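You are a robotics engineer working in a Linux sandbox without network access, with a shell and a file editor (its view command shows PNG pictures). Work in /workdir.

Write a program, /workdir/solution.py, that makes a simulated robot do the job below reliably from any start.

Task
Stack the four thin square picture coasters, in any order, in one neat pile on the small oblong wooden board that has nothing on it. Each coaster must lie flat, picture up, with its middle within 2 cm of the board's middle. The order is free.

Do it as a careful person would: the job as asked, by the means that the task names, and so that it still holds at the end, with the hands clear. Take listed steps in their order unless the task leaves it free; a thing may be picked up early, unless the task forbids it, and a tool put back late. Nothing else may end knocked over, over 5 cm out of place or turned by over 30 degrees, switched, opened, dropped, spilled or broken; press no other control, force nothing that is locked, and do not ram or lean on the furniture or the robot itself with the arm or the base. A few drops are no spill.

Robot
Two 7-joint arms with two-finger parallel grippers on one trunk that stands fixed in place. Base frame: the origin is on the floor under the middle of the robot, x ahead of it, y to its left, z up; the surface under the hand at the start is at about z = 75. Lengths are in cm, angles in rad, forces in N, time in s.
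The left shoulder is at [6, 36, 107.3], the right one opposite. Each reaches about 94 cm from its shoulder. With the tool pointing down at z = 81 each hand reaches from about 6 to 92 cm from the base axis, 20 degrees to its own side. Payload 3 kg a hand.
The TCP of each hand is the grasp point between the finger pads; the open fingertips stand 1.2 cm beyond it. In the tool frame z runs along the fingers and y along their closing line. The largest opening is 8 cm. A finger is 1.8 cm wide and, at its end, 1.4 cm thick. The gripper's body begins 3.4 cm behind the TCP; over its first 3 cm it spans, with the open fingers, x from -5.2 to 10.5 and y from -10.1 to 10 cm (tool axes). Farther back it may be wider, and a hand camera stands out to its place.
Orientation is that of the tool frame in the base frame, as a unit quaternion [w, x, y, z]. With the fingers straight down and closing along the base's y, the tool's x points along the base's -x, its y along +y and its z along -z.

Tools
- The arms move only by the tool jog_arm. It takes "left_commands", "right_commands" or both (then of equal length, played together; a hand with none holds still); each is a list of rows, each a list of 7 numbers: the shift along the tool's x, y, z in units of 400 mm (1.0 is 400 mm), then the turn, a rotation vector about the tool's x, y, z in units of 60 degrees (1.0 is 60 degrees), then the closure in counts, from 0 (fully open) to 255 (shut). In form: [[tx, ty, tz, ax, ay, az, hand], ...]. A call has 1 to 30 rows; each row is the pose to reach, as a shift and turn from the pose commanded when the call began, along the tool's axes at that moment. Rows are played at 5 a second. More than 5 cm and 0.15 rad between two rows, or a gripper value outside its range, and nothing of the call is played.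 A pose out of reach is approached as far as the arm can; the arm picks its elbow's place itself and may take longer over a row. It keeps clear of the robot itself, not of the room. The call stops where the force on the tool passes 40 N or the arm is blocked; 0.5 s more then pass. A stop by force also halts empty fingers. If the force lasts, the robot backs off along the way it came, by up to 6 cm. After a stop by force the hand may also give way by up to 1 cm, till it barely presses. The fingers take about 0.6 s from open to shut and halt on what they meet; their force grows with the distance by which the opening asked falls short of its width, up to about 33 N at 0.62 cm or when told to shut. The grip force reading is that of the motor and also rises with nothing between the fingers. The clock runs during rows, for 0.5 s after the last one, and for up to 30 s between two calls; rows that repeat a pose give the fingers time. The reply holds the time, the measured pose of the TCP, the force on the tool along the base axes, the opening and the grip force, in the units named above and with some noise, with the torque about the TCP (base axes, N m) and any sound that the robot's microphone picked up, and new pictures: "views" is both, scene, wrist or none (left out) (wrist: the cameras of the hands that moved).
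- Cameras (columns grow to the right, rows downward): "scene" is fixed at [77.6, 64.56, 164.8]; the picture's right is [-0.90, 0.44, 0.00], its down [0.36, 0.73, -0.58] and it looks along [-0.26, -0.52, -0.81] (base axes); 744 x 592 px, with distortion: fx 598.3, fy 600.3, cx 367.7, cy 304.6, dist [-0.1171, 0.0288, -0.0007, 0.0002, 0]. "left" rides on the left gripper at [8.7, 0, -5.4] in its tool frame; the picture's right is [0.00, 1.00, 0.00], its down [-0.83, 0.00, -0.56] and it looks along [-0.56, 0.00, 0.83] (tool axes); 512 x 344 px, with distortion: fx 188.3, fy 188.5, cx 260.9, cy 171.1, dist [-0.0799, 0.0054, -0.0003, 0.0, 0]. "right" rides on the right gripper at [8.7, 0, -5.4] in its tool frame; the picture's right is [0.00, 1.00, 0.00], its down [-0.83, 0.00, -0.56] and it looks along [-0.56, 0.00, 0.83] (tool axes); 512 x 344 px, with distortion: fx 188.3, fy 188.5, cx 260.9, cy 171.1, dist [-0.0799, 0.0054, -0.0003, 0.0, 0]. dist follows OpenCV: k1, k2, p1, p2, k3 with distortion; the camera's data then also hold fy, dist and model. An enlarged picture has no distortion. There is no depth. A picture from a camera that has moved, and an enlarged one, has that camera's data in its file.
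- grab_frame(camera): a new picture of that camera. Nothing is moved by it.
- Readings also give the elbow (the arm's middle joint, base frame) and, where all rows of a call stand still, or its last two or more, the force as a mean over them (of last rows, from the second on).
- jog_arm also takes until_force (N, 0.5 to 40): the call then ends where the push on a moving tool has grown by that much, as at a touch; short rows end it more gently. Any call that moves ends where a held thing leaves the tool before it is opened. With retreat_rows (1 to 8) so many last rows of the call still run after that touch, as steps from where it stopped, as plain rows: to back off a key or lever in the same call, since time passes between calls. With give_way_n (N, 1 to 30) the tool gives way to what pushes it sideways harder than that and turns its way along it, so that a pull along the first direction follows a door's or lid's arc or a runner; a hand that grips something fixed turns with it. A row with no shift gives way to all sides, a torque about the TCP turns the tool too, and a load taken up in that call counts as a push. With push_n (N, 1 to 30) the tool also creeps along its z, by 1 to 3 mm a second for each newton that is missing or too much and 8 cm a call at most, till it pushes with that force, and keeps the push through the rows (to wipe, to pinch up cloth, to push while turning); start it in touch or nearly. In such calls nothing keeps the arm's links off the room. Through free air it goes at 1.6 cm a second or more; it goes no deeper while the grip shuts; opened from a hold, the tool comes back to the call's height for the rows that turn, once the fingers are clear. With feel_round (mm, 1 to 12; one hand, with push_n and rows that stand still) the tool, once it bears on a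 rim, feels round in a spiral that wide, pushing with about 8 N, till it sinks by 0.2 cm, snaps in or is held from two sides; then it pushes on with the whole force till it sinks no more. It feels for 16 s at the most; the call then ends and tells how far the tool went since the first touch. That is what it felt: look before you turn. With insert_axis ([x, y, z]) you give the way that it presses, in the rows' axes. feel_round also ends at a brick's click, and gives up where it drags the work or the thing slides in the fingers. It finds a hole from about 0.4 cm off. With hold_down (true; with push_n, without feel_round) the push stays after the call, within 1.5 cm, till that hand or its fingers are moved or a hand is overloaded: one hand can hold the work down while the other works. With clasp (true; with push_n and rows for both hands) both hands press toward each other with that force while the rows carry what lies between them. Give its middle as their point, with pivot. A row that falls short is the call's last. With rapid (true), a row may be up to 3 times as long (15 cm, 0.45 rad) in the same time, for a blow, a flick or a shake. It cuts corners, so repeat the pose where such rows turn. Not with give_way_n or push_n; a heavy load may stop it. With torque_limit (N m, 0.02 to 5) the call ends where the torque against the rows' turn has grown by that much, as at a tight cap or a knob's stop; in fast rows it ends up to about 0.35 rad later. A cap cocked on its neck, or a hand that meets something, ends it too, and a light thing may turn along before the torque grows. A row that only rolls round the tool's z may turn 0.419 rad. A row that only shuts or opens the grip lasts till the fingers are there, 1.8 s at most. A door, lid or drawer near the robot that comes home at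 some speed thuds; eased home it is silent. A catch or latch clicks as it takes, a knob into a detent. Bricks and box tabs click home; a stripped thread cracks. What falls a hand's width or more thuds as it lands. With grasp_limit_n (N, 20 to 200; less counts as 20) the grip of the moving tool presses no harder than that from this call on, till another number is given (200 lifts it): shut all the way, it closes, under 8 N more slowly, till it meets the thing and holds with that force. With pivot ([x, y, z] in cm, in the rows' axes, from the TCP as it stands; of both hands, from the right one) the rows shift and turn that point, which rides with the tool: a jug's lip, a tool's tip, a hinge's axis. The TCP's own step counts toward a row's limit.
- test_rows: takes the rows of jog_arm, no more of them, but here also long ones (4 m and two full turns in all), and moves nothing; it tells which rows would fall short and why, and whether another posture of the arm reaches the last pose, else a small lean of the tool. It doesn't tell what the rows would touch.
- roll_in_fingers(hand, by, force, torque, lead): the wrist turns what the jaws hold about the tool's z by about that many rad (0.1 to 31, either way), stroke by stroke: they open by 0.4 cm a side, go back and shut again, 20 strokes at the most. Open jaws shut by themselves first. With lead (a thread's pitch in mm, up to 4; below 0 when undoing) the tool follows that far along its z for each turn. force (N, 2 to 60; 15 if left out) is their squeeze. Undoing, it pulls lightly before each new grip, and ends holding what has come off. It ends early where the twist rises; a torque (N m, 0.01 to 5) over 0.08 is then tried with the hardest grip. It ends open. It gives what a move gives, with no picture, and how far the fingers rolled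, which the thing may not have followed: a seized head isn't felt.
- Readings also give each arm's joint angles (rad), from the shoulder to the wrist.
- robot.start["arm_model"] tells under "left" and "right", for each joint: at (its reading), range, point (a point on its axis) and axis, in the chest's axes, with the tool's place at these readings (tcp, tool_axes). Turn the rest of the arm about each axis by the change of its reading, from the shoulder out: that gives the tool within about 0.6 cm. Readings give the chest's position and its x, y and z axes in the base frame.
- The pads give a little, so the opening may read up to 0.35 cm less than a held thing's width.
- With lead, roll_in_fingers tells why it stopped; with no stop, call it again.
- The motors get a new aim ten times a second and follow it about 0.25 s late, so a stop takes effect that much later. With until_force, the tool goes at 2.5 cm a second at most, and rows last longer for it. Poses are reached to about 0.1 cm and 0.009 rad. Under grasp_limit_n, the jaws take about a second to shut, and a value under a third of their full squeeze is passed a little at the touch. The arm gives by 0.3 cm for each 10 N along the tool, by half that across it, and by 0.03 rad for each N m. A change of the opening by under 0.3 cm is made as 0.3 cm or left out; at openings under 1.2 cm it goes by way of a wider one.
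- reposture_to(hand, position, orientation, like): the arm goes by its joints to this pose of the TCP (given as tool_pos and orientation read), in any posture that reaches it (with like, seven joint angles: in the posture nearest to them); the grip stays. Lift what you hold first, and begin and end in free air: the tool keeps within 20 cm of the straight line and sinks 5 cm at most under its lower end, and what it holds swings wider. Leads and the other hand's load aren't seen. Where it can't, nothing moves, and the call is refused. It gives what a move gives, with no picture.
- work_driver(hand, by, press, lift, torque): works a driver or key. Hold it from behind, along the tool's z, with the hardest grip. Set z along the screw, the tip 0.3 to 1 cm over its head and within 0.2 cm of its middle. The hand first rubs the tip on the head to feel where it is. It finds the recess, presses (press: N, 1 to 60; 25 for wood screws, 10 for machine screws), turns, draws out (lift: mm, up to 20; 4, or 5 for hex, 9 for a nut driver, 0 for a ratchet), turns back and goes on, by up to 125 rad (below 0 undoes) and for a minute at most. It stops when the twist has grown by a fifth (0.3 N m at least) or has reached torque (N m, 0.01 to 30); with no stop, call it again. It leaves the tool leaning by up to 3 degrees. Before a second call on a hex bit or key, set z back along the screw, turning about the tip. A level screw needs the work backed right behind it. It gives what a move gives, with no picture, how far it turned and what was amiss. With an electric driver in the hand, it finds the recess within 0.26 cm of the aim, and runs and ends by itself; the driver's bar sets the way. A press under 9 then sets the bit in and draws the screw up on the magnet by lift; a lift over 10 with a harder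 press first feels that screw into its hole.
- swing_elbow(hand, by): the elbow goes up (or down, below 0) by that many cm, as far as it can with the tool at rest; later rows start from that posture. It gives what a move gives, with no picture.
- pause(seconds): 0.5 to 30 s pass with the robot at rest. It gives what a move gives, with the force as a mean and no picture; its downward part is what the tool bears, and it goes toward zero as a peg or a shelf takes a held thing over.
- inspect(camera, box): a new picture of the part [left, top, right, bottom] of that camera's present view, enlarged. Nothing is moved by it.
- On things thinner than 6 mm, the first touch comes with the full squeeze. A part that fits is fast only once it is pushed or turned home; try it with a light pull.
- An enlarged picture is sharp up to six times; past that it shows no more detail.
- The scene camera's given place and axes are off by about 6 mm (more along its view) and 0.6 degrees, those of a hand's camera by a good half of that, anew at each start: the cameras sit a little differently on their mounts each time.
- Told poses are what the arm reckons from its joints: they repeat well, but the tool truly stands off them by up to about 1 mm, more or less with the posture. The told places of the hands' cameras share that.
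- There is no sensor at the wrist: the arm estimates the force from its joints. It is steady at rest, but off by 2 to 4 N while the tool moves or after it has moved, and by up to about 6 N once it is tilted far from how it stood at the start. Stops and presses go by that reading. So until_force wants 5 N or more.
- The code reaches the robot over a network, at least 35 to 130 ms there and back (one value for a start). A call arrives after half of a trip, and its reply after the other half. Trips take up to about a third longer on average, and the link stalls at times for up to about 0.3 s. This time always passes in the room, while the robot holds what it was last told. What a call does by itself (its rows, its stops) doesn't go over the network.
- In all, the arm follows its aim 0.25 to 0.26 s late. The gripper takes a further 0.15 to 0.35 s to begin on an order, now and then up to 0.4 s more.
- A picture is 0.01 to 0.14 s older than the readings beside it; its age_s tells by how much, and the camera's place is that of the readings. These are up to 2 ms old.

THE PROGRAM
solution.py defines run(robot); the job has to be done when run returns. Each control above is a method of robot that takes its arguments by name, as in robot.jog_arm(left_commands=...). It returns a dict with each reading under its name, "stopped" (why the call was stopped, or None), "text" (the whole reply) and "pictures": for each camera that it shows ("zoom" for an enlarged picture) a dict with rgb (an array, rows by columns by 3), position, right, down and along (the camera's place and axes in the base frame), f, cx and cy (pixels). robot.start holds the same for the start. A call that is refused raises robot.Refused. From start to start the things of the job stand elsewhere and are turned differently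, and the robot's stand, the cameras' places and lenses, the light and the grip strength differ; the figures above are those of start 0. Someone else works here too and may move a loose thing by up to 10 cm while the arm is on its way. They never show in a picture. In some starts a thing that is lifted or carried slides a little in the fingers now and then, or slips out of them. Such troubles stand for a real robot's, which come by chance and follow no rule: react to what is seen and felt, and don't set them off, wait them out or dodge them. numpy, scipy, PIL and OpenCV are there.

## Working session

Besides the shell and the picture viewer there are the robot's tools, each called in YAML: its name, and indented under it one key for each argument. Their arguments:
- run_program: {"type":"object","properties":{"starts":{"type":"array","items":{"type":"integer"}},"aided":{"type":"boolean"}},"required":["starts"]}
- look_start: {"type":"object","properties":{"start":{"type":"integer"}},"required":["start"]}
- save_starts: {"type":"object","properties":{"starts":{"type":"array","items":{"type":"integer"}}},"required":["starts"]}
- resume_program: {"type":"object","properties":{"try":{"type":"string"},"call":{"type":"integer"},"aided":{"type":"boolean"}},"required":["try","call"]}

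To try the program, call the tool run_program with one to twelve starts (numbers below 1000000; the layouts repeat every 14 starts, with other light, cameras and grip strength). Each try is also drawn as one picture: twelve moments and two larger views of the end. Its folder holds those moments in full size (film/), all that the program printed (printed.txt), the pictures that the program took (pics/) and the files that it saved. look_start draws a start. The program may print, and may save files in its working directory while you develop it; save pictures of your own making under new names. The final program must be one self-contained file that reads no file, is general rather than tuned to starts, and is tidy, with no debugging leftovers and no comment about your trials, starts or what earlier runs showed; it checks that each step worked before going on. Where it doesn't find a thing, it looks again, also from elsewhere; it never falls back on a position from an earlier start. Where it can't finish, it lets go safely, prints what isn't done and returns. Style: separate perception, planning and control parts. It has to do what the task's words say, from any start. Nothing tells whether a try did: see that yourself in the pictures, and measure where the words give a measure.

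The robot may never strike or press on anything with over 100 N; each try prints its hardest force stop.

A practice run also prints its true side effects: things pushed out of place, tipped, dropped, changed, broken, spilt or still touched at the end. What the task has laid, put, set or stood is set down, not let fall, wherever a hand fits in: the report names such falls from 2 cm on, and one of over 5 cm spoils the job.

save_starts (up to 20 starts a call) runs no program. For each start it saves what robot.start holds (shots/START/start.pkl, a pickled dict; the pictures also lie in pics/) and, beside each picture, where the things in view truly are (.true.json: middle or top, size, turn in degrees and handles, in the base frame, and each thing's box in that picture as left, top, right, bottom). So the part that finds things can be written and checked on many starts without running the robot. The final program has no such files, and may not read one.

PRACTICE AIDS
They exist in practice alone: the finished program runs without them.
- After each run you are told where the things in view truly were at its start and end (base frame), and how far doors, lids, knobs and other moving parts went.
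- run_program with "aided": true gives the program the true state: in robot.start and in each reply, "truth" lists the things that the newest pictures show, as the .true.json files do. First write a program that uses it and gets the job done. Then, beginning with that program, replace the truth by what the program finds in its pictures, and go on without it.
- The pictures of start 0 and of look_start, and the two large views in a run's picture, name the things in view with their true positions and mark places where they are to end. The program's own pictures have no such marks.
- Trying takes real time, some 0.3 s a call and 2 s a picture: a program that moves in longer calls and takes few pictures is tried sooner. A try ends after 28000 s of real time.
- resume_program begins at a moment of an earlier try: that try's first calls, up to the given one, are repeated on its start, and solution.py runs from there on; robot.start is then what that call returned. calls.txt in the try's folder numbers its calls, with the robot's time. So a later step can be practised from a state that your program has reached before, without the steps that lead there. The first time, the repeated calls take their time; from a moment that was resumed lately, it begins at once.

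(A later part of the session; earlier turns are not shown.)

View /workdir/my/scenes0.png

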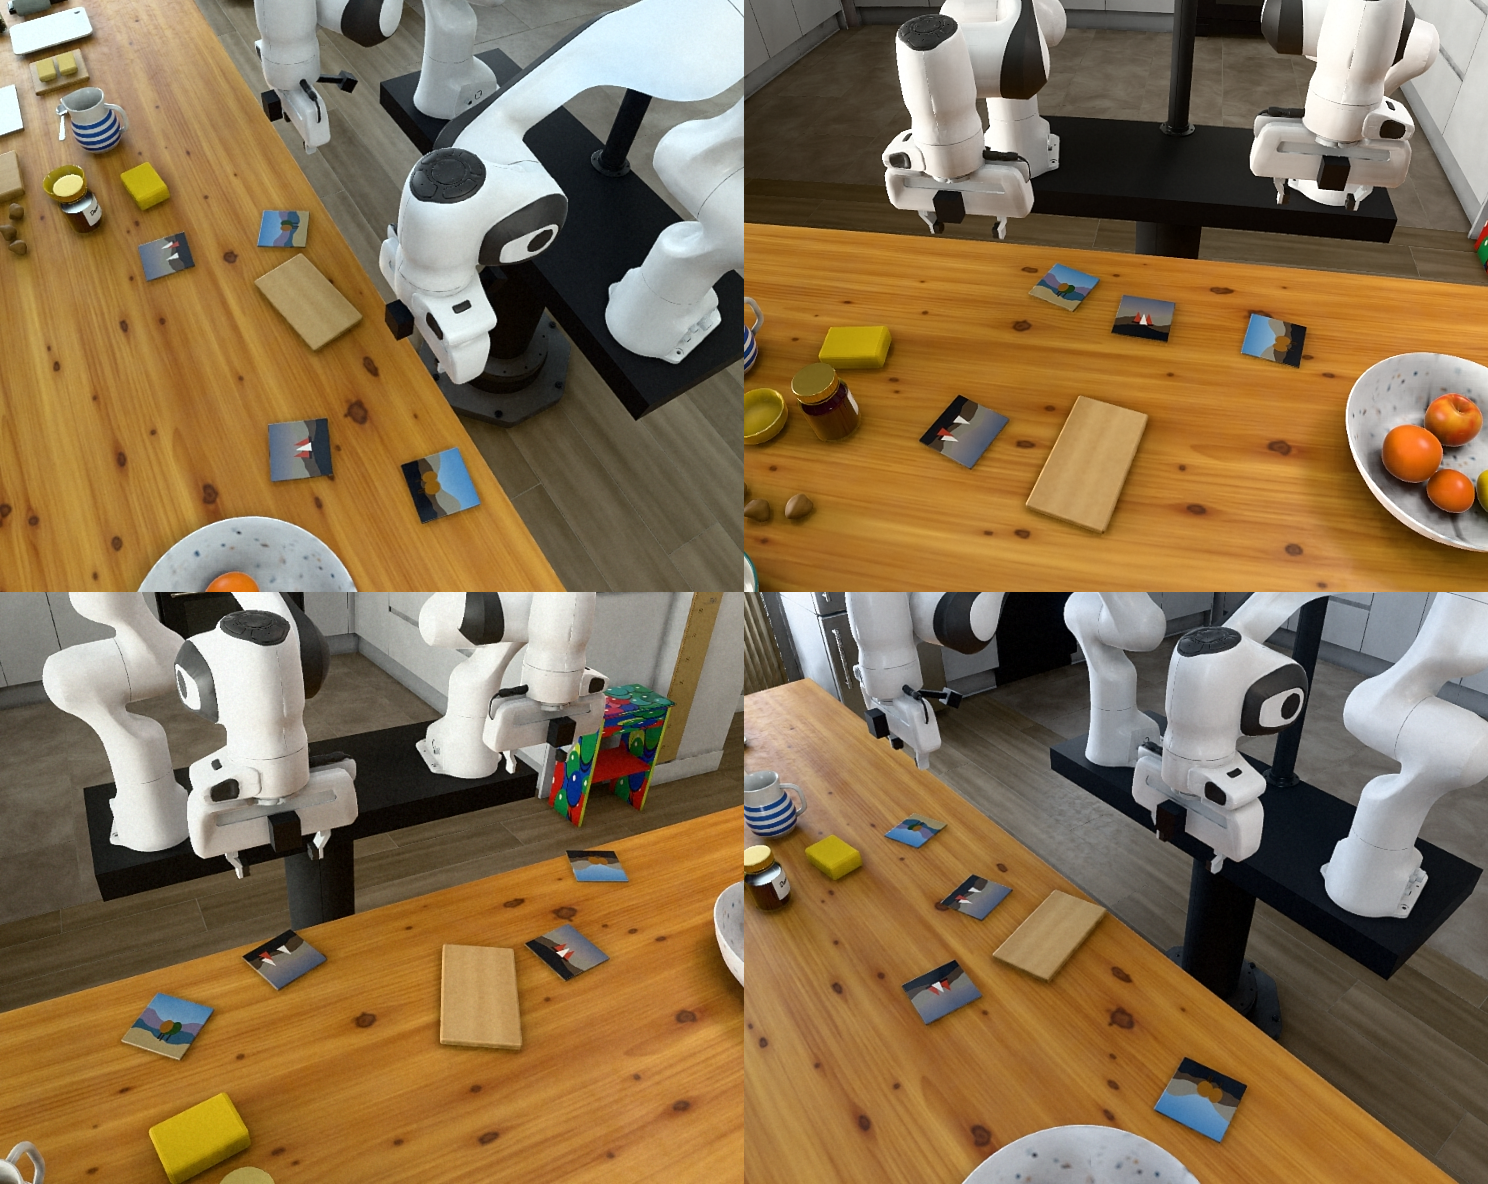

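View /workdir/my/scenes1.png

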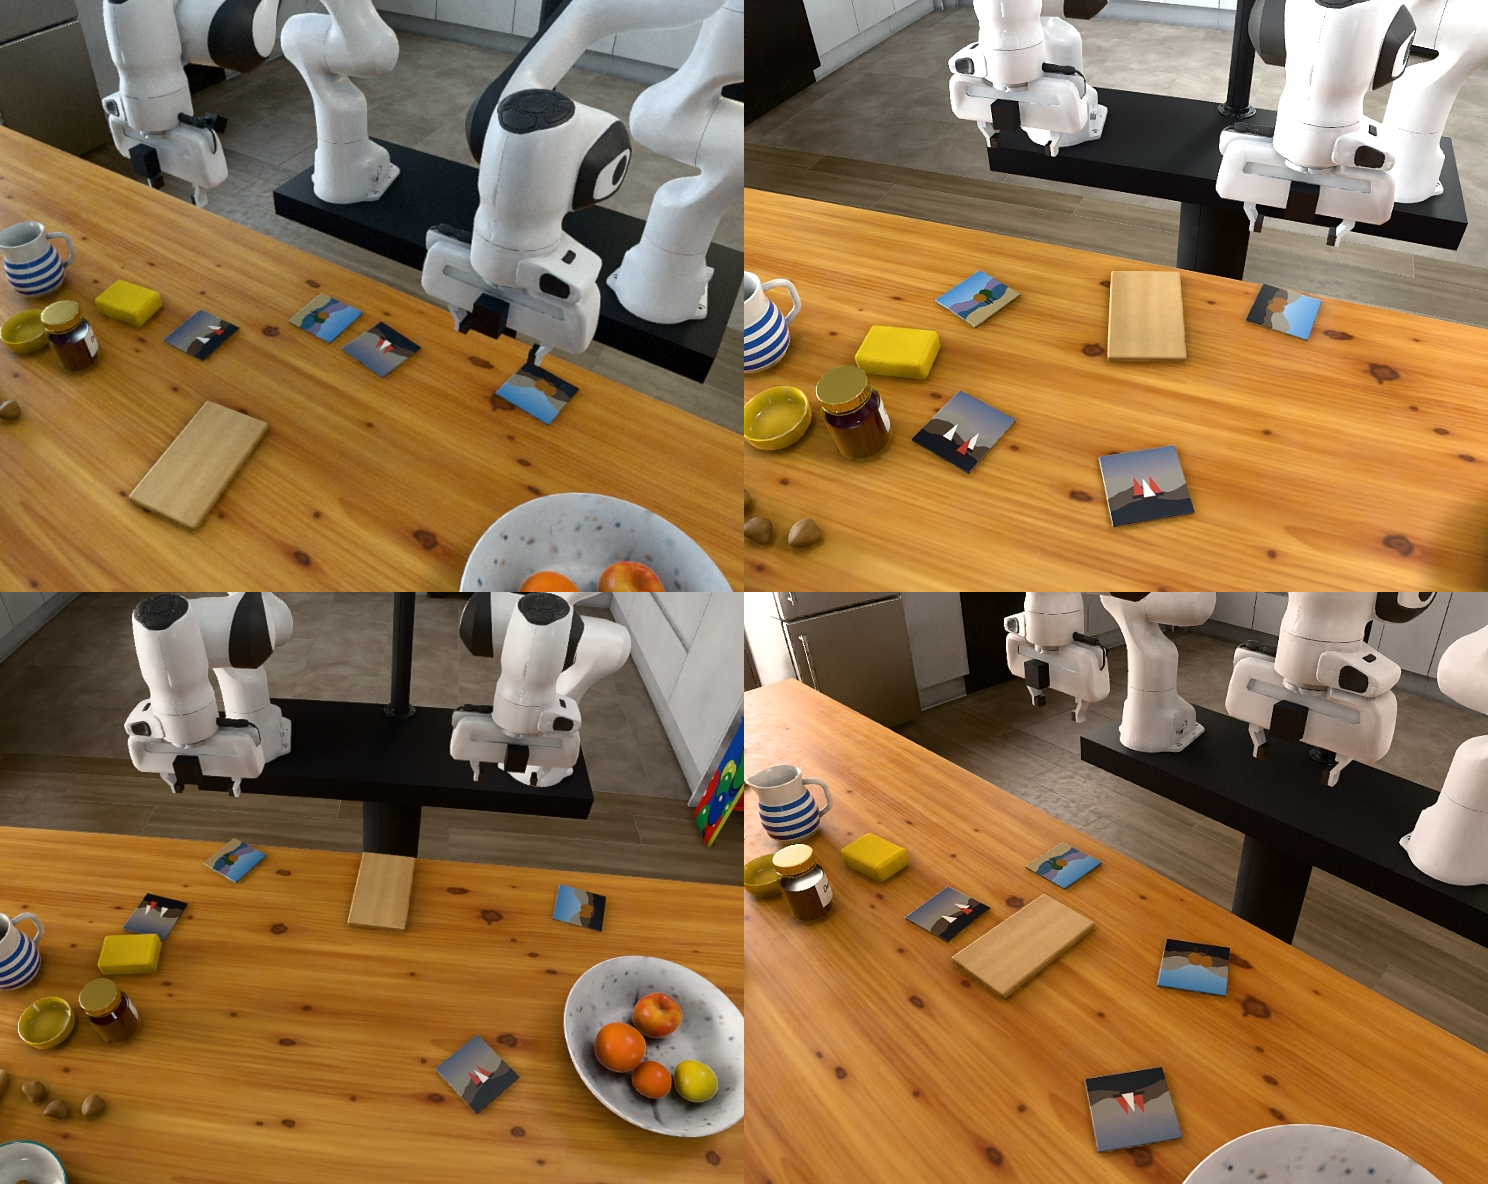

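View /workdir/my/scenes2.png

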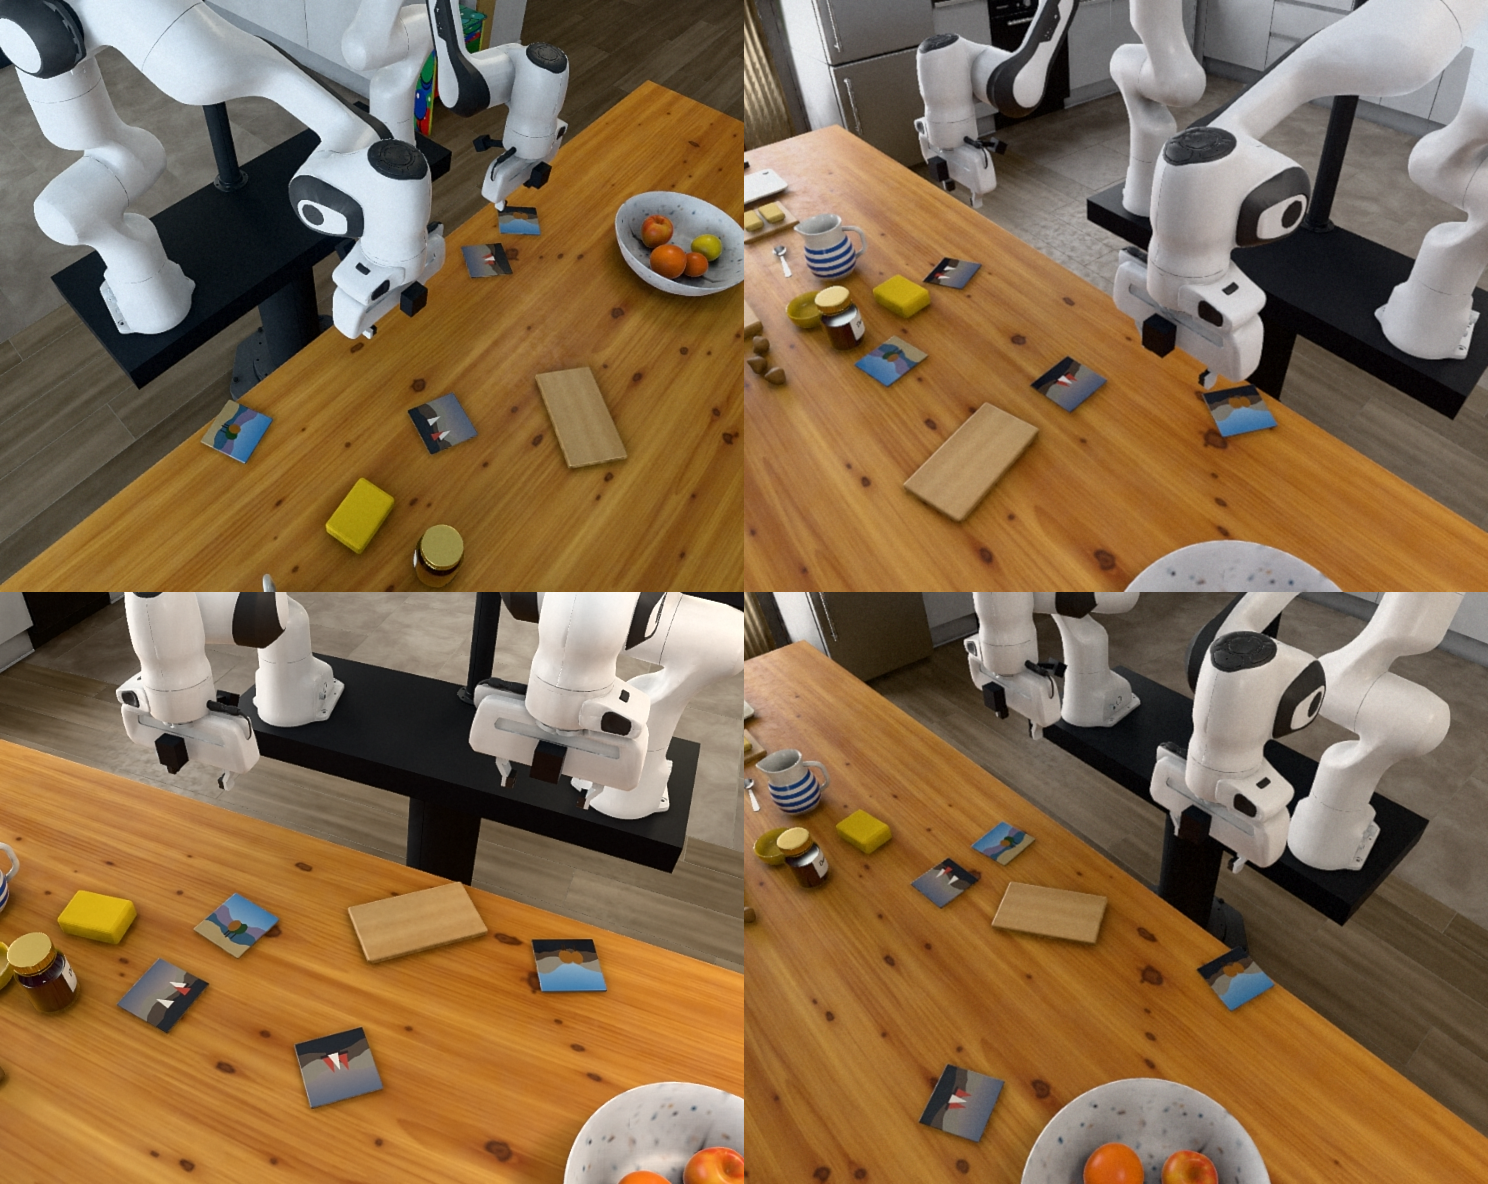

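View /workdir/my/scenes3.png

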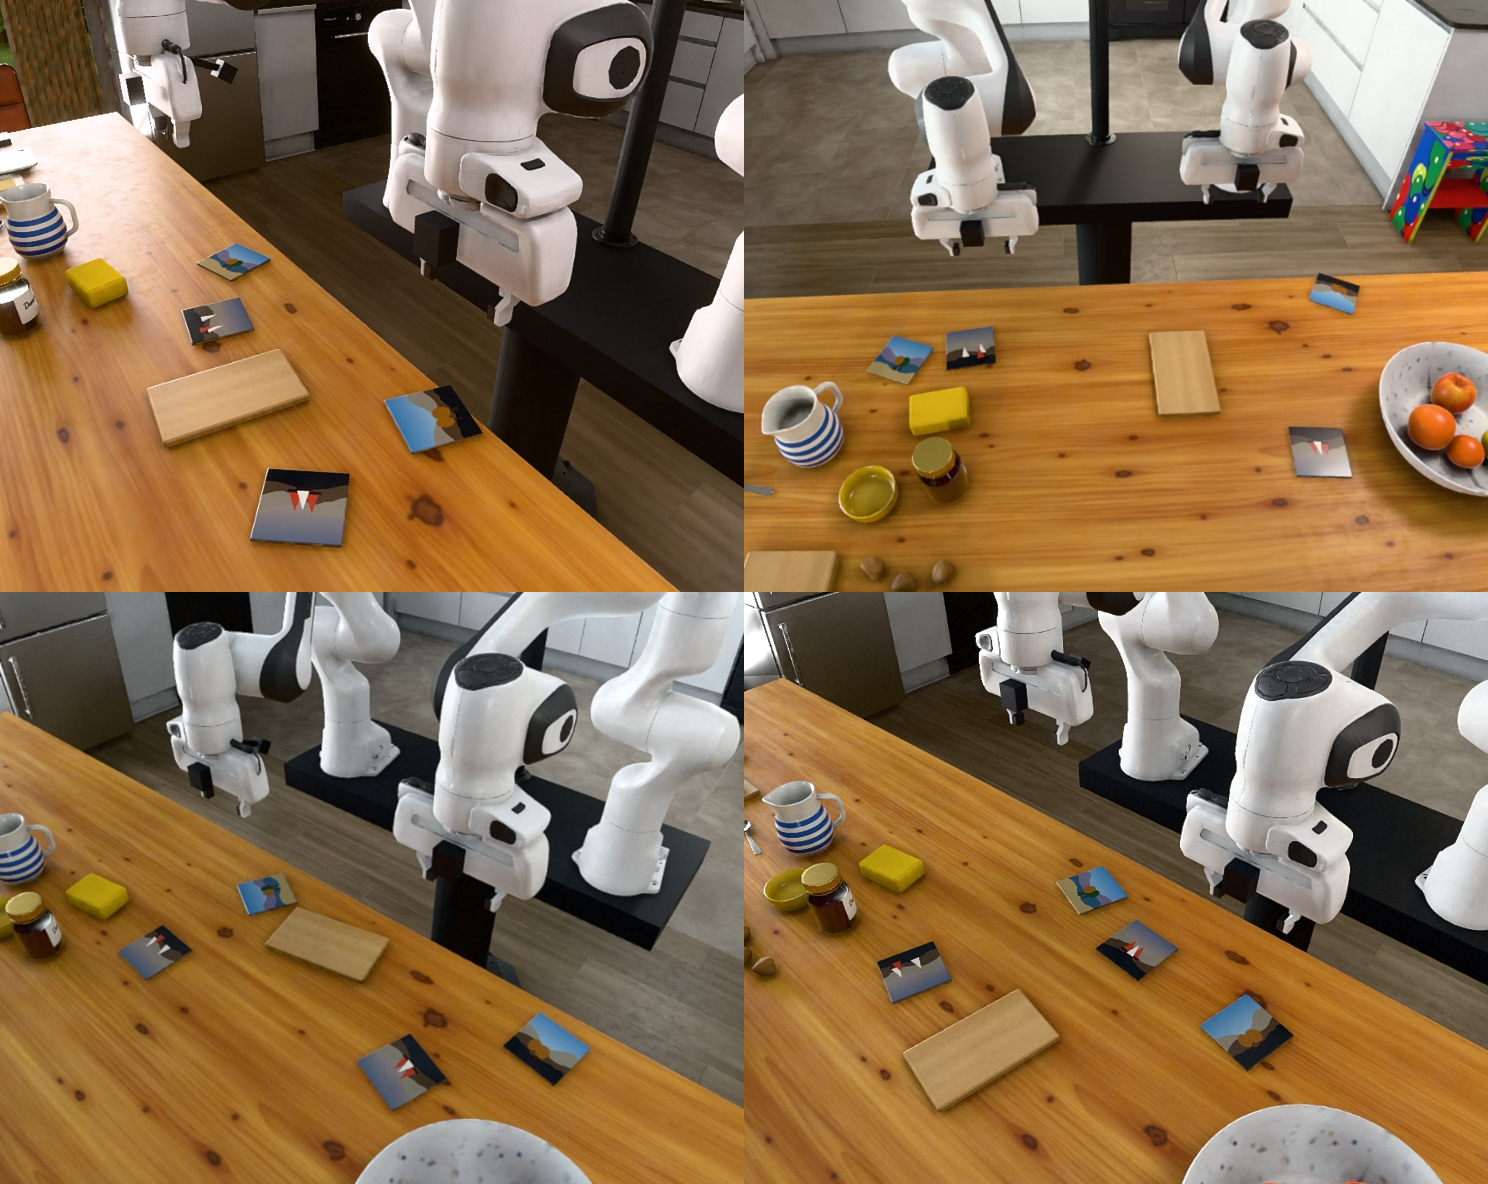

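```bash
mkdir -p /workdir/dev && cd /workdir/dev && cat > lib0.py <<'E'
import numpy as np, cv2, time
from scipy.spatial.transform import Rotation as Rot, Slerp
np.set_printoptions(precision=2, suppress=True, linewidth=200)
HANDS=('left','right')
def q2R(q): return Rot.from_quat([q[1],q[2],q[3],q[0]]).as_matrix()
def R2q(R):
    q=Rot.from_matrix(R).as_quat(); return [float(q[3]),float(q[0]),float(q[1]),float(q[2])]
def rv(v): return Rot.from_rotvec(np.asarray(v,float)).as_matrix()
DOWN=np.diag([-1.,1,-1])
def down(yaw_deg): return rv([0,0,np.radians(yaw_deg)])@DOWN
class Ctl:
    def __init__(s,robot):
        s.r=robot; s.last=robot.start
        s.cmd={}; s.grip={h:int(round((8-s.last[h+'_grip_width'])/8*255)) for h in HANDS}
        s.grip={h:min(255,max(0,g)) for h,g in s.grip.items()}
        for h in HANDS: s.sync(h)
    def pose(s,h): return np.array(s.last[h+'_tool_pos'],float), q2R(s.last[h+'_orientation'])
    def sync(s,h): s.cmd[h]=s.pose(h)
    def F(s,h): return np.array(s.last[h+'_ft_force'],float)
    def show(s,tag,hands=HANDS):
        for h in hands:
            p,R=s.pose(h)
            print(f"{tag:10s} t={s.last['clock']:.1f} {h[0]} p={p} err={p-s.cmd[h][0]} rerr={np.degrees(Rot.from_matrix(R@s.cmd[h][1].T).as_rotvec())} F={s.F(h)} w={s.last[h+'_grip_width']} gf={s.last[h+'_finger_force']} stop={s.last['stopped']}")
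    def move(s,goal,step=4.0,turn=0.14,grip=None,hold=0,**kw):
        grip=grip or {}
        hs=sorted(set(goal)|set(grip))
        goal={h:goal.get(h,s.cmd[h]) for h in hs}
        goal={h:(np.asarray(goal[h][0],float),goal[h][1] if goal[h][1] is not None else s.cmd[h][1]) for h in hs}
        s.grip.update(grip)
        n=1
        for h in hs:
            n=max(n,int(np.ceil(np.linalg.norm(goal[h][0]-s.cmd[h][0])/step)),int(np.ceil(Rot.from_matrix(s.cmd[h][1].T@goal[h][1]).magnitude()/turn)))
        path={}
        for h in hs:
            p0,R0=s.cmd[h]; w=Rot.from_matrix(R0.T@goal[h][1]).as_rotvec()
            path[h]=[(p0+(goal[h][0]-p0)*k/n,R0@rv(w*k/n)) for k in list(range(1,n+1))+[n]*hold]
        return s.play(path,**kw)
    def rows(s,h,poses):
        p0,R0=s.cmd[h]
        return [[*map(float,R0.T@(p-p0)/40),*map(float,Rot.from_matrix(R0.T@R).as_rotvec()/np.radians(60)),int(s.grip[h])] for p,R in poses]
    def play(s,path,**kw):
        n=len(next(iter(path.values())))
        for i in range(0,n,30):
            a={h+'_commands':s.rows(h,path[h][i:i+30]) for h in path}
            k=dict(kw)
            if i+30<n: k.pop('views',None)
            s.last=s.r.jog_arm(**a,**k)
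            if s.last['stopped']:
                for h in path: s.sync(h)
                return False
            for h in path: s.cmd[h]=path[h][i:i+30][-1]
        return True
    def zoom(s,P,half=8,cam='scene'):
        c=s.r.start['pictures']['scene']
        u,v,d=project(c,np.array(P,float))
        k=half*c['f']/d
        box=[int(max(0,u-k)),int(max(0,v-k*0.8)),int(min(743,u+k)),int(min(591,v+k*0.8))]
        return s.r.inspect(camera=cam,box=box)
def project(c,P):
    d=P-c['position']; z=d@c['along']; x=d@c['right']/z; y=d@c['down']/z
    k1,k2,p1,p2,k3=c.get('dist',[0]*5); r2=x*x+y*y; f=1+k1*r2+k2*r2*r2+k3*r2**3
    xd=x*f+2*p1*x*y+p2*(r2+2*x*x); yd=y*f+p1*(r2+2*y*y)+2*p2*x*y
    return c['f']*xd+c['cx'],c.get('fy',c['f'])*yd+c['cy'],z
def cnt(w): return int(round((8-w)/8*255))
def things(rep,name):
    t=rep.get('truth')
    if isinstance(t,dict): t=t.get('things',t)
    return [x for x in (t or []) if x['name']==name]
E
cat > e1.py <<'E'
def run(robot):
    c=Ctl(robot)
    print(type(robot.start['truth']), str(robot.start['truth'])[:600])
    print([a for a in dir(robot) if not a.startswith('_')])
    # look at the fingers: scene cam bearing
    h='left'
    cam=robot.start['pictures']['scene']['position']
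    P=np.array([70,25,105.])
    d=(cam-P)/np.linalg.norm(cam-P)
    print('dir',d)
    c.move({h:([70,25,100],down(0))}); c.show('a',[h])
    print(c.last['text']); print(list(c.last.keys()))
    # touch table
    c.move({h:([62,22,78],down(0))},grip={h:255}); c.show('above',[h])
    c.move({h:([62,22,75],None)},step=0.2,until_force=6); c.show('touch',[h])
    print(c.last['text'])
    c.last=robot.pause(seconds=1); c.show('pause',[h])
    c.move({h:([62,22,77],None)},hold=2); c.show('up',[h])
    for z in (76.5,76.3,76.2,76.1,76.0,75.9,75.8,76.0,76.2,76.5):
        c.move({h:([62,22,z],None)},hold=2); c.show(f'z{z}',[h])
    c.move({h:([62,22,82],None)},grip={h:0})
    # corner pinch on coaster at 71.5,29.9 yaw -109
    C=np.array([71.5,29.9]); a=np.radians(-109-45)  # corner pointing to robot
    u=np.array([np.cos(a),np.sin(a)])
    p=C+u*(6.72-3.0+0.9)
    R=down(np.degrees(a)+180)
    c.move({h:([*p,82],R)}); 
    c.move({h:([*p,76.35],R)},step=1,hold=2,views='both'); c.show('down',[h])
    c.zoom([*p,77],10)
    c.move({},grip={h:255},hold=6,grasp_limit_n=20,views='both'); c.show('shut',[h])
    print(things(c.last,'coaster'))
    c.move({h:([*p,78],R)},step=0.5,hold=2,views='both'); c.show('lift',[h])
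    print(things(c.last,'coaster'))
    c.zoom([*p,77],10)
    c.move({h:([*p,76.4],R)},step=0.5)
    c.move({},grip={h:0},hold=3)
    c.move({h:([*p,90],R)})
    # fingers side views
    z=np.array([0.9,-0.44,0]); z=z-d*(z@d); z/=np.linalg.norm(z)
    x=-d; y=np.cross(z,x)
    c.move({h:([70,25,105],down(0))})
    c.move({h:(P,np.c_[x,y,z])},grip={h:cnt(2)},hold=3,views='both'); c.show('side',[h])
    c.zoom(P,6)
    c.move({h:(P,np.c_[x,y,z]@rv([0,0,np.pi/2]))},grip={h:255},hold=3,views='both'); c.show('side',[h])
    c.zoom(P,6)
    c.zoom(P-8*z,20)
E
cat lib0.py e1.py > ../solution.py
```

```text
(no output)
```

run_program:
  starts: [0]
  aided: true

```text
start 0: the program ran to its end; ended at 47 s after 31 calls; force stops 0; side effects: none; picture: runs/002_start0/film.png
truly, at the start (base frame, cm): coaster middle [56.4, -13.5, 75.2], turned -118.0 degrees; fruit board middle [59.2, 4.7, 75.6], turned -78.0 degrees; coaster middle [54.8, 44.6, 75.2], turned 81.0 degrees; coaster middle [79.6, -17.5, 75.2], turned -94.0 degrees; coaster middle [71.5, 29.9, 75.2], turned -109.0 degrees; table sponge middle [78.5, -37.0, 76.7]; apple middle [82.2, 54.4, 78.9], turned 132.0 degrees; orange middle [88.4, 47.1, 79.2], turned 134.0 degrees
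truly, at the end (base frame, cm): coaster middle [56.4, -13.5, 75.2], turned -118.0 degrees; fruit board middle [59.2, 4.7, 75.6], turned -78.0 degrees; coaster middle [54.8, 44.6, 75.2], turned 81.0 degrees; coaster middle [79.6, -17.5, 75.2], turned -94.0 degrees; coaster middle [74.9, 30.7, 75.2], turned -116.0 degrees; orange middle [88.4, 47.1, 79.2], turned 134.0 degrees; apple middle [82.2, 54.4, 78.9], turned 132.0 degrees; table sponge middle [78.5, -37.0, 76.7]; speckled bowl middle [88.2, 52.5, 79.1], turned 90.0 degrees
 p=[61.97 21.98 76.22] err=[-0.03 -0.02  0.22] rerr=[ 0.   -0.11  0.  ] F=[-0.5 -2.1  4.7] w=0.0 gf=25.9 stop=None
z75.9      t=16.1 l p=[61.97 21.98 76.22] err=[-0.03 -0.02  0.32] rerr=[ 0.   -0.23  0.  ] F=[-1.3 -1.8  6.8] w=0.0 gf=25.7 stop=None
z75.8      t=17.3 l p=[61.97 21.98 76.21] err=[-0.03 -0.02  0.41] rerr=[ 0.   -0.23  0.  ] F=[-2.5 -1.5  9.1] w=0.0 gf=25.4 stop=None
z76.0      t=18.5 l p=[61.97 21.98 76.22] err=[-0.03 -0.02  0.22] rerr=[ 0.   -0.23  0.  ] F=[-1.6 -2.   6.9] w=0.0 gf=26.3 stop=None
z76.2      t=19.7 l p=[61.97 22.   76.22] err=[-0.03  0.    0.02] rerr=[ 0.   -0.11  0.  ] F=[ 1.2 -2.2  0.1] w=0.0 gf=25.7 stop=None
z76.5      t=20.8 l p=[61.97 21.97 76.48] err=[-0.03 -0.03 -0.02] rerr=[ 0.   -0.11  0.  ] F=[ 1.8 -1.2 -0.5] w=0.0 gf=25.3 stop=None
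down       t=25.9 l p=[67.39 27.9  76.31] err=[ 0.04  0.03 -0.04] rerr=[-0.09 -0.14  0.13] F=[ 0.9 -0.9 -0.1] w=8.0 gf=0.1 stop=None
shut       t=30.8 l p=[67.38 27.91 76.32] err=[ 0.03  0.04 -0.03] rerr=[-0.09 -0.14  0.13] F=[ 1.  -0.8  0.2] w=0.0 gf=0.0 stop=None
[{'name': 'coaster', 'centre': [56.4, -13.5, 75.2], 'size': [9.5, 9.5, 0.5], 'yaw': -118.0, 'tilt': 0, 'foot_top_z': [75.0, 75.5]}, {'name': 'coaster', 'centre': [54.8, 44.6, 75.2], 'size': [9.5, 9.5, 0.5], 'yaw': 81.0, 'tilt': 0, 'foot_top_z': [75.0, 75.5]}, {'name': 'coaster', 'centre': [79.6, -17.5, 75.2], 'size': [9.5, 9.5, 0.5], 'yaw': -94.0, 'tilt': 0, 'foot_top_z': [75.0, 75.5]}, {'name': 'coaster', 'centre': [74.9, 30.7, 75.2], 'size': [9.5, 9.5, 0.5], 'yaw': -116.0, 'tilt': 0, 'foot_top_z': [75.0, 75.5]}]
lift       t=32.6 l p=[67.35 27.9  77.97] err=[ 0.    0.03 -0.03] rerr=[-0.09 -0.14  0.13] F=[ 0.5 -1.6 -1. ] w=0.0 gf=0.0 stop=None
[{'name': 'coaster', 'centre': [56.4, -13.5, 75.2], 'size': [9.5, 9.5, 0.5], 'yaw': -118.0, 'tilt': 0, 'foot_top_z': [75.0, 75.5]}, {'name': 'coaster', 'centre': [54.8, 44.6, 75.2], 'size': [9.5, 9.5, 0.5], 'yaw': 81.0, 'tilt': 0, 'foot_top_z': [75.0, 75.5]}, {'name': 'coaster', 'centre': [79.6, -17.5, 75.2], 'size': [9.5, 9.5, 0.5], 'yaw': -94.0, 'tilt': 0, 'foot_top_z': [75.0, 75.5]}, {'name': 'coaster', 'centre': [74.9, 30.7, 75.2], 'size': [9.5, 9.5, 0.5], 'yaw': -116.0, 'tilt': 0, 'foot_top_z': [75.0, 75.5]}]
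side       t=43.0 l p=[ 69.83  25.04 104.99] err=[-0.17  0.04 -0.01] rerr=[ 0.4  -0.16 -0.12] F=[ 1.4 -0.7 -3. ] w=1.99 gf=0.1 stop=None
side       t=46.4 l p=[ 69.92  25.11 105.07] err=[-0.08  0.11  0.07] rerr=[-10.1    3.97  -2.1 ] F=[ 2.1 -1.1 -4.4] w=0.0 gf=0.1 stop=None
```

```bash
cd /workdir/runs/002_start0 && ls . pics film && head -c 7000 printed.txt
```

```text
.:
calls.txt
film
film.png
pics
printed.txt
solution.py

film:
00_0s.png
01_6s.png
02_11s.png
03_17s.png
04_22s.png
05_26s.png
06_31s.png
07_33s.png
08_38s.png
09_43s.png
10_46s.png
11_47s.png

pics:
000_left.json
000_left.png
000_right.json
000_right.png
000_scene.json
000_scene.png
022_left.json
022_left.png
022_scene.json
022_scene.png
023_zoom.json
023_zoom.png
024_left.json
024_left.png
024_scene.json
024_scene.png
025_left.json
025_left.png
025_scene.json
025_scene.png
026_zoom.json
026_zoom.png
032_left.json
032_left.png
032_scene.json
032_scene.png
033_zoom.json
033_zoom.png
034_left.json
034_left.png
034_scene.json
034_scene.png
035_zoom.json
035_zoom.png
036_zoom.json
036_zoom.png
<class 'list'> [{'name': 'coaster', 'centre': [56.4, -13.5, 75.2], 'size': [9.5, 9.5, 0.5], 'yaw': -118.0, 'tilt': 0, 'foot_top_z': [75.0, 75.5]}, {'name': 'fruit board', 'centre': [59.2, 4.7, 75.6], 'size': [19.0, 11.0, 1.2], 'yaw': -78.0, 'tilt': 0, 'foot_top_z': [75.0, 76.2]}, {'name': 'coaster', 'centre': [54.8, 44.6, 75.2], 'size': [9.5, 9.5, 0.5], 'yaw': 81.0, 'tilt': 0, 'foot_top_z': [75.0, 75.5]}, {'name': 'coaster', 'centre': [79.6, -17.5, 75.2], 'size': [9.5, 9.5, 0.5], 'yaw': -94.0, 'tilt': 0, 'foot_top_z': [75.0, 75.5]}, {'name': 'coaster', 'centre': [71.5, 29.9, 75.2], 'size': [9.5, 9.5, 0.5], '
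['Refused', 'start']
dir [0.11 0.55 0.83]
a          t=1.6 l p=[ 69.98  24.99 100.04] err=[-0.02 -0.01  0.04] rerr=[0.   0.23 0.  ] F=[ 0.7 -1.3 -0.1] w=8.0 gf=0.0 stop=None
clock: 1.6
left_tool_pos: [69.98, 24.99, 100.04]
left_orientation: [-0.002, 0.0, 1.0, 0.0]
left_ft_force: [0.7, -1.3, -0.1]
left_moment: [-0.02, 0.14, -0.14]
left_grip_width: 8.0
left_finger_force: 0.0
left_joint angles: [0.084, 0.374, 0.098, 1.749, -0.04, 1.026, 0.197]
left_elbow: [25.0, 33.59, 133.71]
right_tool_pos: [50.84, -13.97, 97.62]
right_orientation: [0.0, 0.0, 1.0, 0.0]
right_ft_force: [-0.2, 1.3, 0.7]
right_moment: [-0.12, -0.01, 0.11]
right_grip_width: 8.0
right_finger_force: 0.0
right_joint angles: [0.325, -0.014, 0.131, 2.351, 0.002, 0.803, 0.456]
right_elbow: [13.0, -32.5, 139.0]
left joints allow a turn about the tool's z of: [4.014, -1.92]
chest position: [-0.01, 0.02, 107.3]
chest axes: [[1.0, -0.0001, 0.0002], [0.0001, 1.0, 0.0], [-0.0002, 0.0, 1.0]]
['stopped', 'text', 'clock', 'left_tool_pos', 'left_orientation', 'left_ft_force', 'left_moment', 'left_grip_width', 'left_finger_force', 'left_joint angles', 'left_elbow', 'right_tool_pos', 'right_orientation', 'right_ft_force', 'right_moment', 'right_grip_width', 'right_finger_force', 'right_joint angles', 'right_elbow', "left joints allow a turn about the tool's z of", 'chest position', 'chest axes', 'truth', 'pictures']
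above      t=3.4 l p=[62.01 21.95 78.03] err=[ 0.01 -0.05  0.03] rerr=[0.   0.11 0.11] F=[-0.2 -0.4 -0.6] w=0.0 gf=25.7 stop=None
touch      t=6.3 l p=[61.99 21.97 76.23] err=[0. 0. 0.] rerr=[0. 0. 0.] F=[ 0.8 -2.3 -0.4] w=0.0 gf=25.7 stop=stopped in row 12 (left hand): the force on the tool changed by as much as was asked; the commanded pose now lies on the row's line, as far along as the tool got
clock: 6.3
left_tool_pos: [61.99, 21.97, 76.23]
left_orientation: [-0.002, -0.001, 1.0, 0.0]
left_ft_force: [0.8, -2.3, -0.4]
left_moment: [0.26, 0.12, -0.16]
left_grip_width: 0.0
left_finger_force: 25.7
left_joint angles: [0.164, 0.625, 0.073, 2.077, -0.096, 0.447, 0.312]
left_elbow: [30.72, 31.31, 128.08]
right_tool_pos: [50.86, -13.97, 97.6]
right_orientation: [0.0, 0.0, 1.0, 0.0]
right_ft_force: [0.6, -0.6, 1.6]
right_moment: [0.05, 0.07, 0.07]
right_grip_width: 8.0
right_finger_force: 0.0
right_joint angles: [0.325, -0.014, 0.131, 2.351, 0.002, 0.805, 0.456]
right_elbow: [13.0, -32.5, 139.0]
left joints allow a turn about the tool's z of: [4.538, -2.443]
chest position: [0.01, 0.02, 107.3]
chest axes: [[1.0, 0.0, 0.0], [0.0, 1.0, 0.0], [0.0, 0.0, 1.0]]
stopped in row 12 (left hand): the force on the tool changed by as much as was asked; the commanded pose now lies on the row's line, as far along as the tool got
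pause      t=7.9 l p=[62.   21.98 76.23] err=[0.01 0.01 0.  ] rerr=[0. 0. 0.] F=[ 0.9 -2.5 -0.2] w=0.0 gf=26.0 stop=None
up         t=9.1 l p=[61.97 21.97 76.99] err=[-0.03 -0.03 -0.01] rerr=[0. 0. 0.] F=[ 1.  -1.5  0. ] w=0.0 gf=26.4 stop=None
z76.5      t=10.2 l p=[61.98 21.97 76.49] err=[-0.02 -0.03 -0.01] rerr=[0. 0. 0.] F=[ 1.3 -2.2 -0.1] w=0.0 gf=25.5 stop=None
z76.3      t=11.4 l p=[61.97 21.95 76.29] err=[-0.03 -0.05 -0.01] rerr=[0. 0. 0.] F=[ 1.5 -2.3 -0.3] w=0.0 gf=25.7 stop=None
z76.2      t=12.6 l p=[61.98 21.98 76.22] err=[-0.02 -0.02  0.02] rerr=[0. 0. 0.] F=[ 1.2 -2.8  0.8] w=0.0 gf=25.2 stop=None
z76.1      t=13.8 l p=[61.98 21.98 76.22] err=[-0.02 -0.02  0.12] rerr=[0. 0. 0.] F=[ 0.5 -2.4  2.4] w=0.0 gf=25.8 stop=None
z76.0      t=14.9 l p=[61.97 21.98 76.22] err=[-0.03 -0.02  0.22] rerr=[ 0.   -0.11  0.  ] F=[-0.5 -2.1  4.7] w=0.0 gf=25.9 stop=None
z75.9      t=16.1 l p=[61.97 21.98 76.22] err=[-0.03 -0.02  0.32] rerr=[ 0.   -0.23  0.  ] F=[-1.3 -1.8  6.8] w=0.0 gf=25.7 stop=None
z75.8      t=17.3 l p=[61.97 21.98 76.21] err=[-0.03 -0.02  0.41] rerr=[ 0.   -0.23  0.  ] F=[-2.5 -1.5  9.1] w=0.0 gf=25.4 stop=None
z76.0      t=18.5 l p=[61.97 21.98 76.22] err=[-0.03 -0.02  0.22] rerr=[ 0.   -0.23  0.  ] F=[-1.6 -2.   6.9] w=0.0 gf=26.3 stop=None
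z76.2      t=19.7 l p=[61.97 22.   76.22] err=[-0.03  0.    0.02] rerr=[ 0.   -0.11  0.  ] F=[ 1.2 -2.2  0.1] w=0.0 gf=25.7 stop=None
z76.5      t=20.8 l p=[61.97 21.97 76.48] err=[-0.03 -0.03 -0.02] rerr=[ 0.   -0.11  0.  ] F=[ 1.8 -1.2 -0.5] w=0.0 gf=25.3 stop=None
down       t=25.9 l p=[67.39 27.9  76.31] err=[ 0.04  0.03 -0.04] rerr=[-0.09 -0.14  0.13] F=[ 0.9 -0.9 -0.1] w=8.0 gf=0.1 stop=None
shut       t=30.8 l p=[67.38 27.91 76.32] err=[ 0.03  0.04 -0.03] rerr=[-0.09 -0.14  0.13] F=[ 1.  -0.8  0.2] w=0.0 gf=0.0 stop=None
[{'name': 'coaster', 'centre': [56.4, -13.5, 75.2], 'size': [9.5, 9.5, 0.5], 'yaw': -118.0, 'tilt': 0, 'foot_top_z': [75.0, 75.5]}, {'name': 'coaster', 'centre': [54.8, 44.6, 75.2], 'size': [9.5, 9.5, 0.5], 'yaw': 81.0, 'tilt': 0, 'foot_top_z': [75.0, 75.5]}, {'name': 'coaster', 'centre': [79.6, -17.5, 75.2], 'size': [9.5, 9.5, 0.5], 'yaw': -94.0, 'tilt': 0, 'foot_top_z': [75.0, 75.5]}, {'name': 'coaster', 'centre': [74.9, 30.7, 75.2], 'size': [9.5, 9.5, 0.5], 'yaw': -116.0, 'tilt': 0, 'foot_top_z': [75.0, 75.5]}]
lift       t=32.6 l p=[67.35 27.9  77.97] err=[ 0.    0.03 -0.03] rerr=[-0.09 -0.14  0.13] F=[ 0.5 -1.6 -1. ] w=0.0 gf=0.0 stop=None
[{'name': 'coaster', 'centre': [56.4, -13.5, 75.2], 'size': [9.5, 9.5, 0.5], 'yaw': -118.0, 'tilt': 0, 'foot_top_z': [75.0, 75.5]}, {'name': 'coaster', 'centre': [54.8, 44.6, 75.2], 'size': [9.5, 9.5, 0.5], 'yaw': 81.0, 'tilt': 0, 'foot_top_z': [75.0, 75.5]}, {'name': 'coaster', 'centre': [79.6, -17.5, 75.2], 'size': [9.5, 9.5, 0.5], 'yaw': -94.0, 'tilt': 0, 'foot_top_z': [75.0, 75.5]}, {'name': 'coaster', 'centre': [74.9, 30.7, 75.2], 'size': [9.5, 9.5, 0.5], 'yaw': -116.0, 'tilt': 0, 'foot_top_z': [75.0, 75.5]}]
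side       t=43.0 l p=[ 69.83  25.04 104.99] err=[-0.17  0.04 -0.01] rerr=[ 0.4  -0.16 -0.12] F=[ 1.4 -0.7 -3. ] w=1.99 gf=0.1 stop=None
side       t=46.4 l p=[ 69.92  25.11 105.07] err=[-0.08  0.11  0.07] rerr=[-10.1    3.97  -2.1 ] F=[ 2.1 -1.1 -4.4] w=0.0 gf=0.1 stop=None
```

```bash
cd /workdir && cat > dev/mont.py <<'E'
import sys
from PIL import Image
out=sys.argv[1]; cols=int(sys.argv[2]); w=int(sys.argv[3]); fs=sys.argv[4:]
ims=[Image.open(f).convert('RGB') for f in fs]
print([i.size for i in ims][:6])
ims=[i.resize((w,int(i.height*w/i.width)),Image.LANCZOS) for i in ims]
h=max(i.height for i in ims)
W=Image.new('RGB',(w*cols,h*((len(ims)+cols-1)//cols)))
for k,i in enumerate(ims): W.paste(i,((k%cols)*w,(k//cols)*h))
W.save(out)
E
P=runs/002_start0/pics; python3 dev/mont.py my/m.png 2 700 $P/023_zoom.png $P/033_zoom.png $P/035_zoom.png $P/036_zoom.png; cat $P/033_zoom.json
```

```text
[(744, 590), (744, 590), (744, 590), (744, 590)]
{"position": [77.6, 64.56, 164.8], "right": [-0.896, 0.444, 0.0], "down": [0.3613, 0.7291, -0.5813], "along": [-0.2581, -0.5209, -0.8137], "f": 4340.1, "cx": 1030.5, "cy": 105.8, "age_s": 0.033}
```

View /workdir/my/m.png

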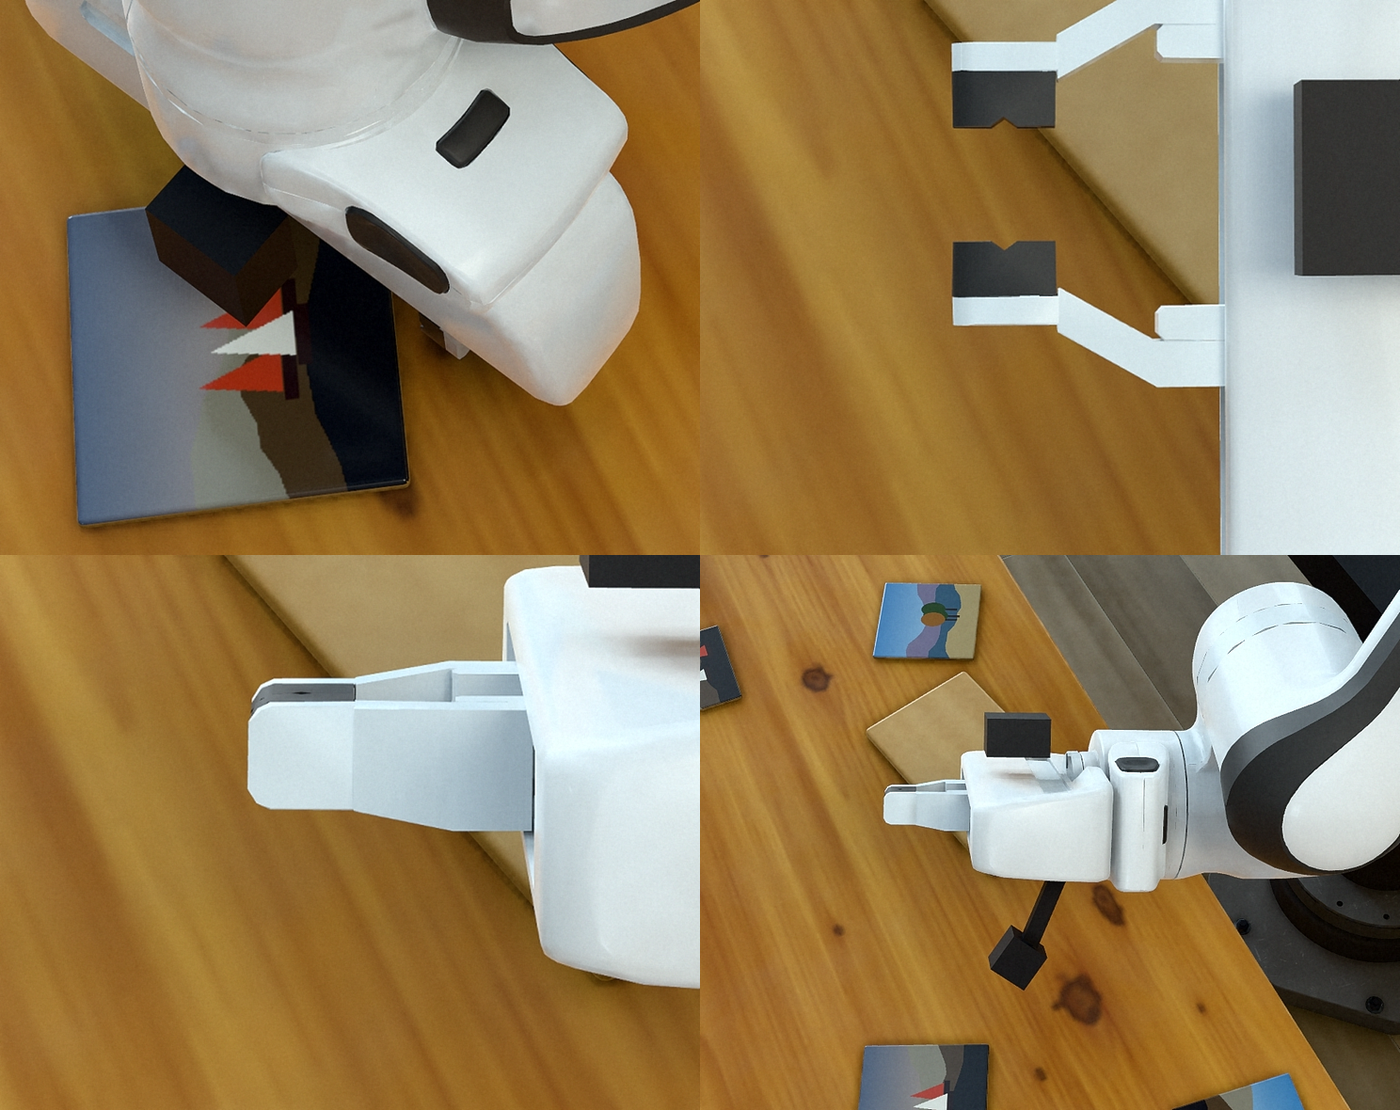

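```bash
cd /workdir && cat > dev/topv.py <<'E'
import pickle,numpy as np,cv2,sys
def project(c,P):
    d=P-c['position']; z=d@c['along']; x=d@c['right']/z; y=d@c['down']/z
    k1,k2,p1,p2,k3=c.get('dist',[0]*5); r2=x*x+y*y; f=1+k1*r2+k2*r2*r2+k3*r2**3
    xd=x*f+2*p1*x*y+p2*(r2+2*x*x); yd=y*f+p1*(r2+2*y*y)+2*p2*x*y
    u=c['f']*xd+c['cx'];v=c.get('fy',c['f'])*yd+c['cy']
    u[z<=0]=-1
    return u,v
def top(c,x0=0,x1=130,y0=-90,y1=90,res=0.3,z=75):
    X,Y=np.meshgrid(np.arange(x1,x0,-res),np.arange(y1,y0,-res),indexing='ij')
    u,v=project(c,np.dstack([X,Y,X*0+z]))
    return cv2.remap(c['rgb'],u.astype('f4'),v.astype('f4'),cv2.INTER_LINEAR)
if __name__=='__main__':
    rows=[]
    for s in map(int,sys.argv[1:]):
        d=pickle.load(open(f'shots/{s}/start.pkl','rb'))
        ims=[top(d['pictures'][k],res=0.36) for k in ('scene','left','right')]
        for im in ims:
            for x in range(10,130,10): cv2.line(im,(0,int((130-x)/.36)),(8,int((130-x)/.36)),(0,255,0)); cv2.putText(im,str(x),(10,int((130-x)/.36)+4),0,0.35,(0,255,0))
        rows.append(np.hstack(ims))
    cv2.imwrite('my/m.png',np.vstack(rows)[...,::-1])
E
python3 dev/topv.py 4 13 8
```

```text
(no output)
```

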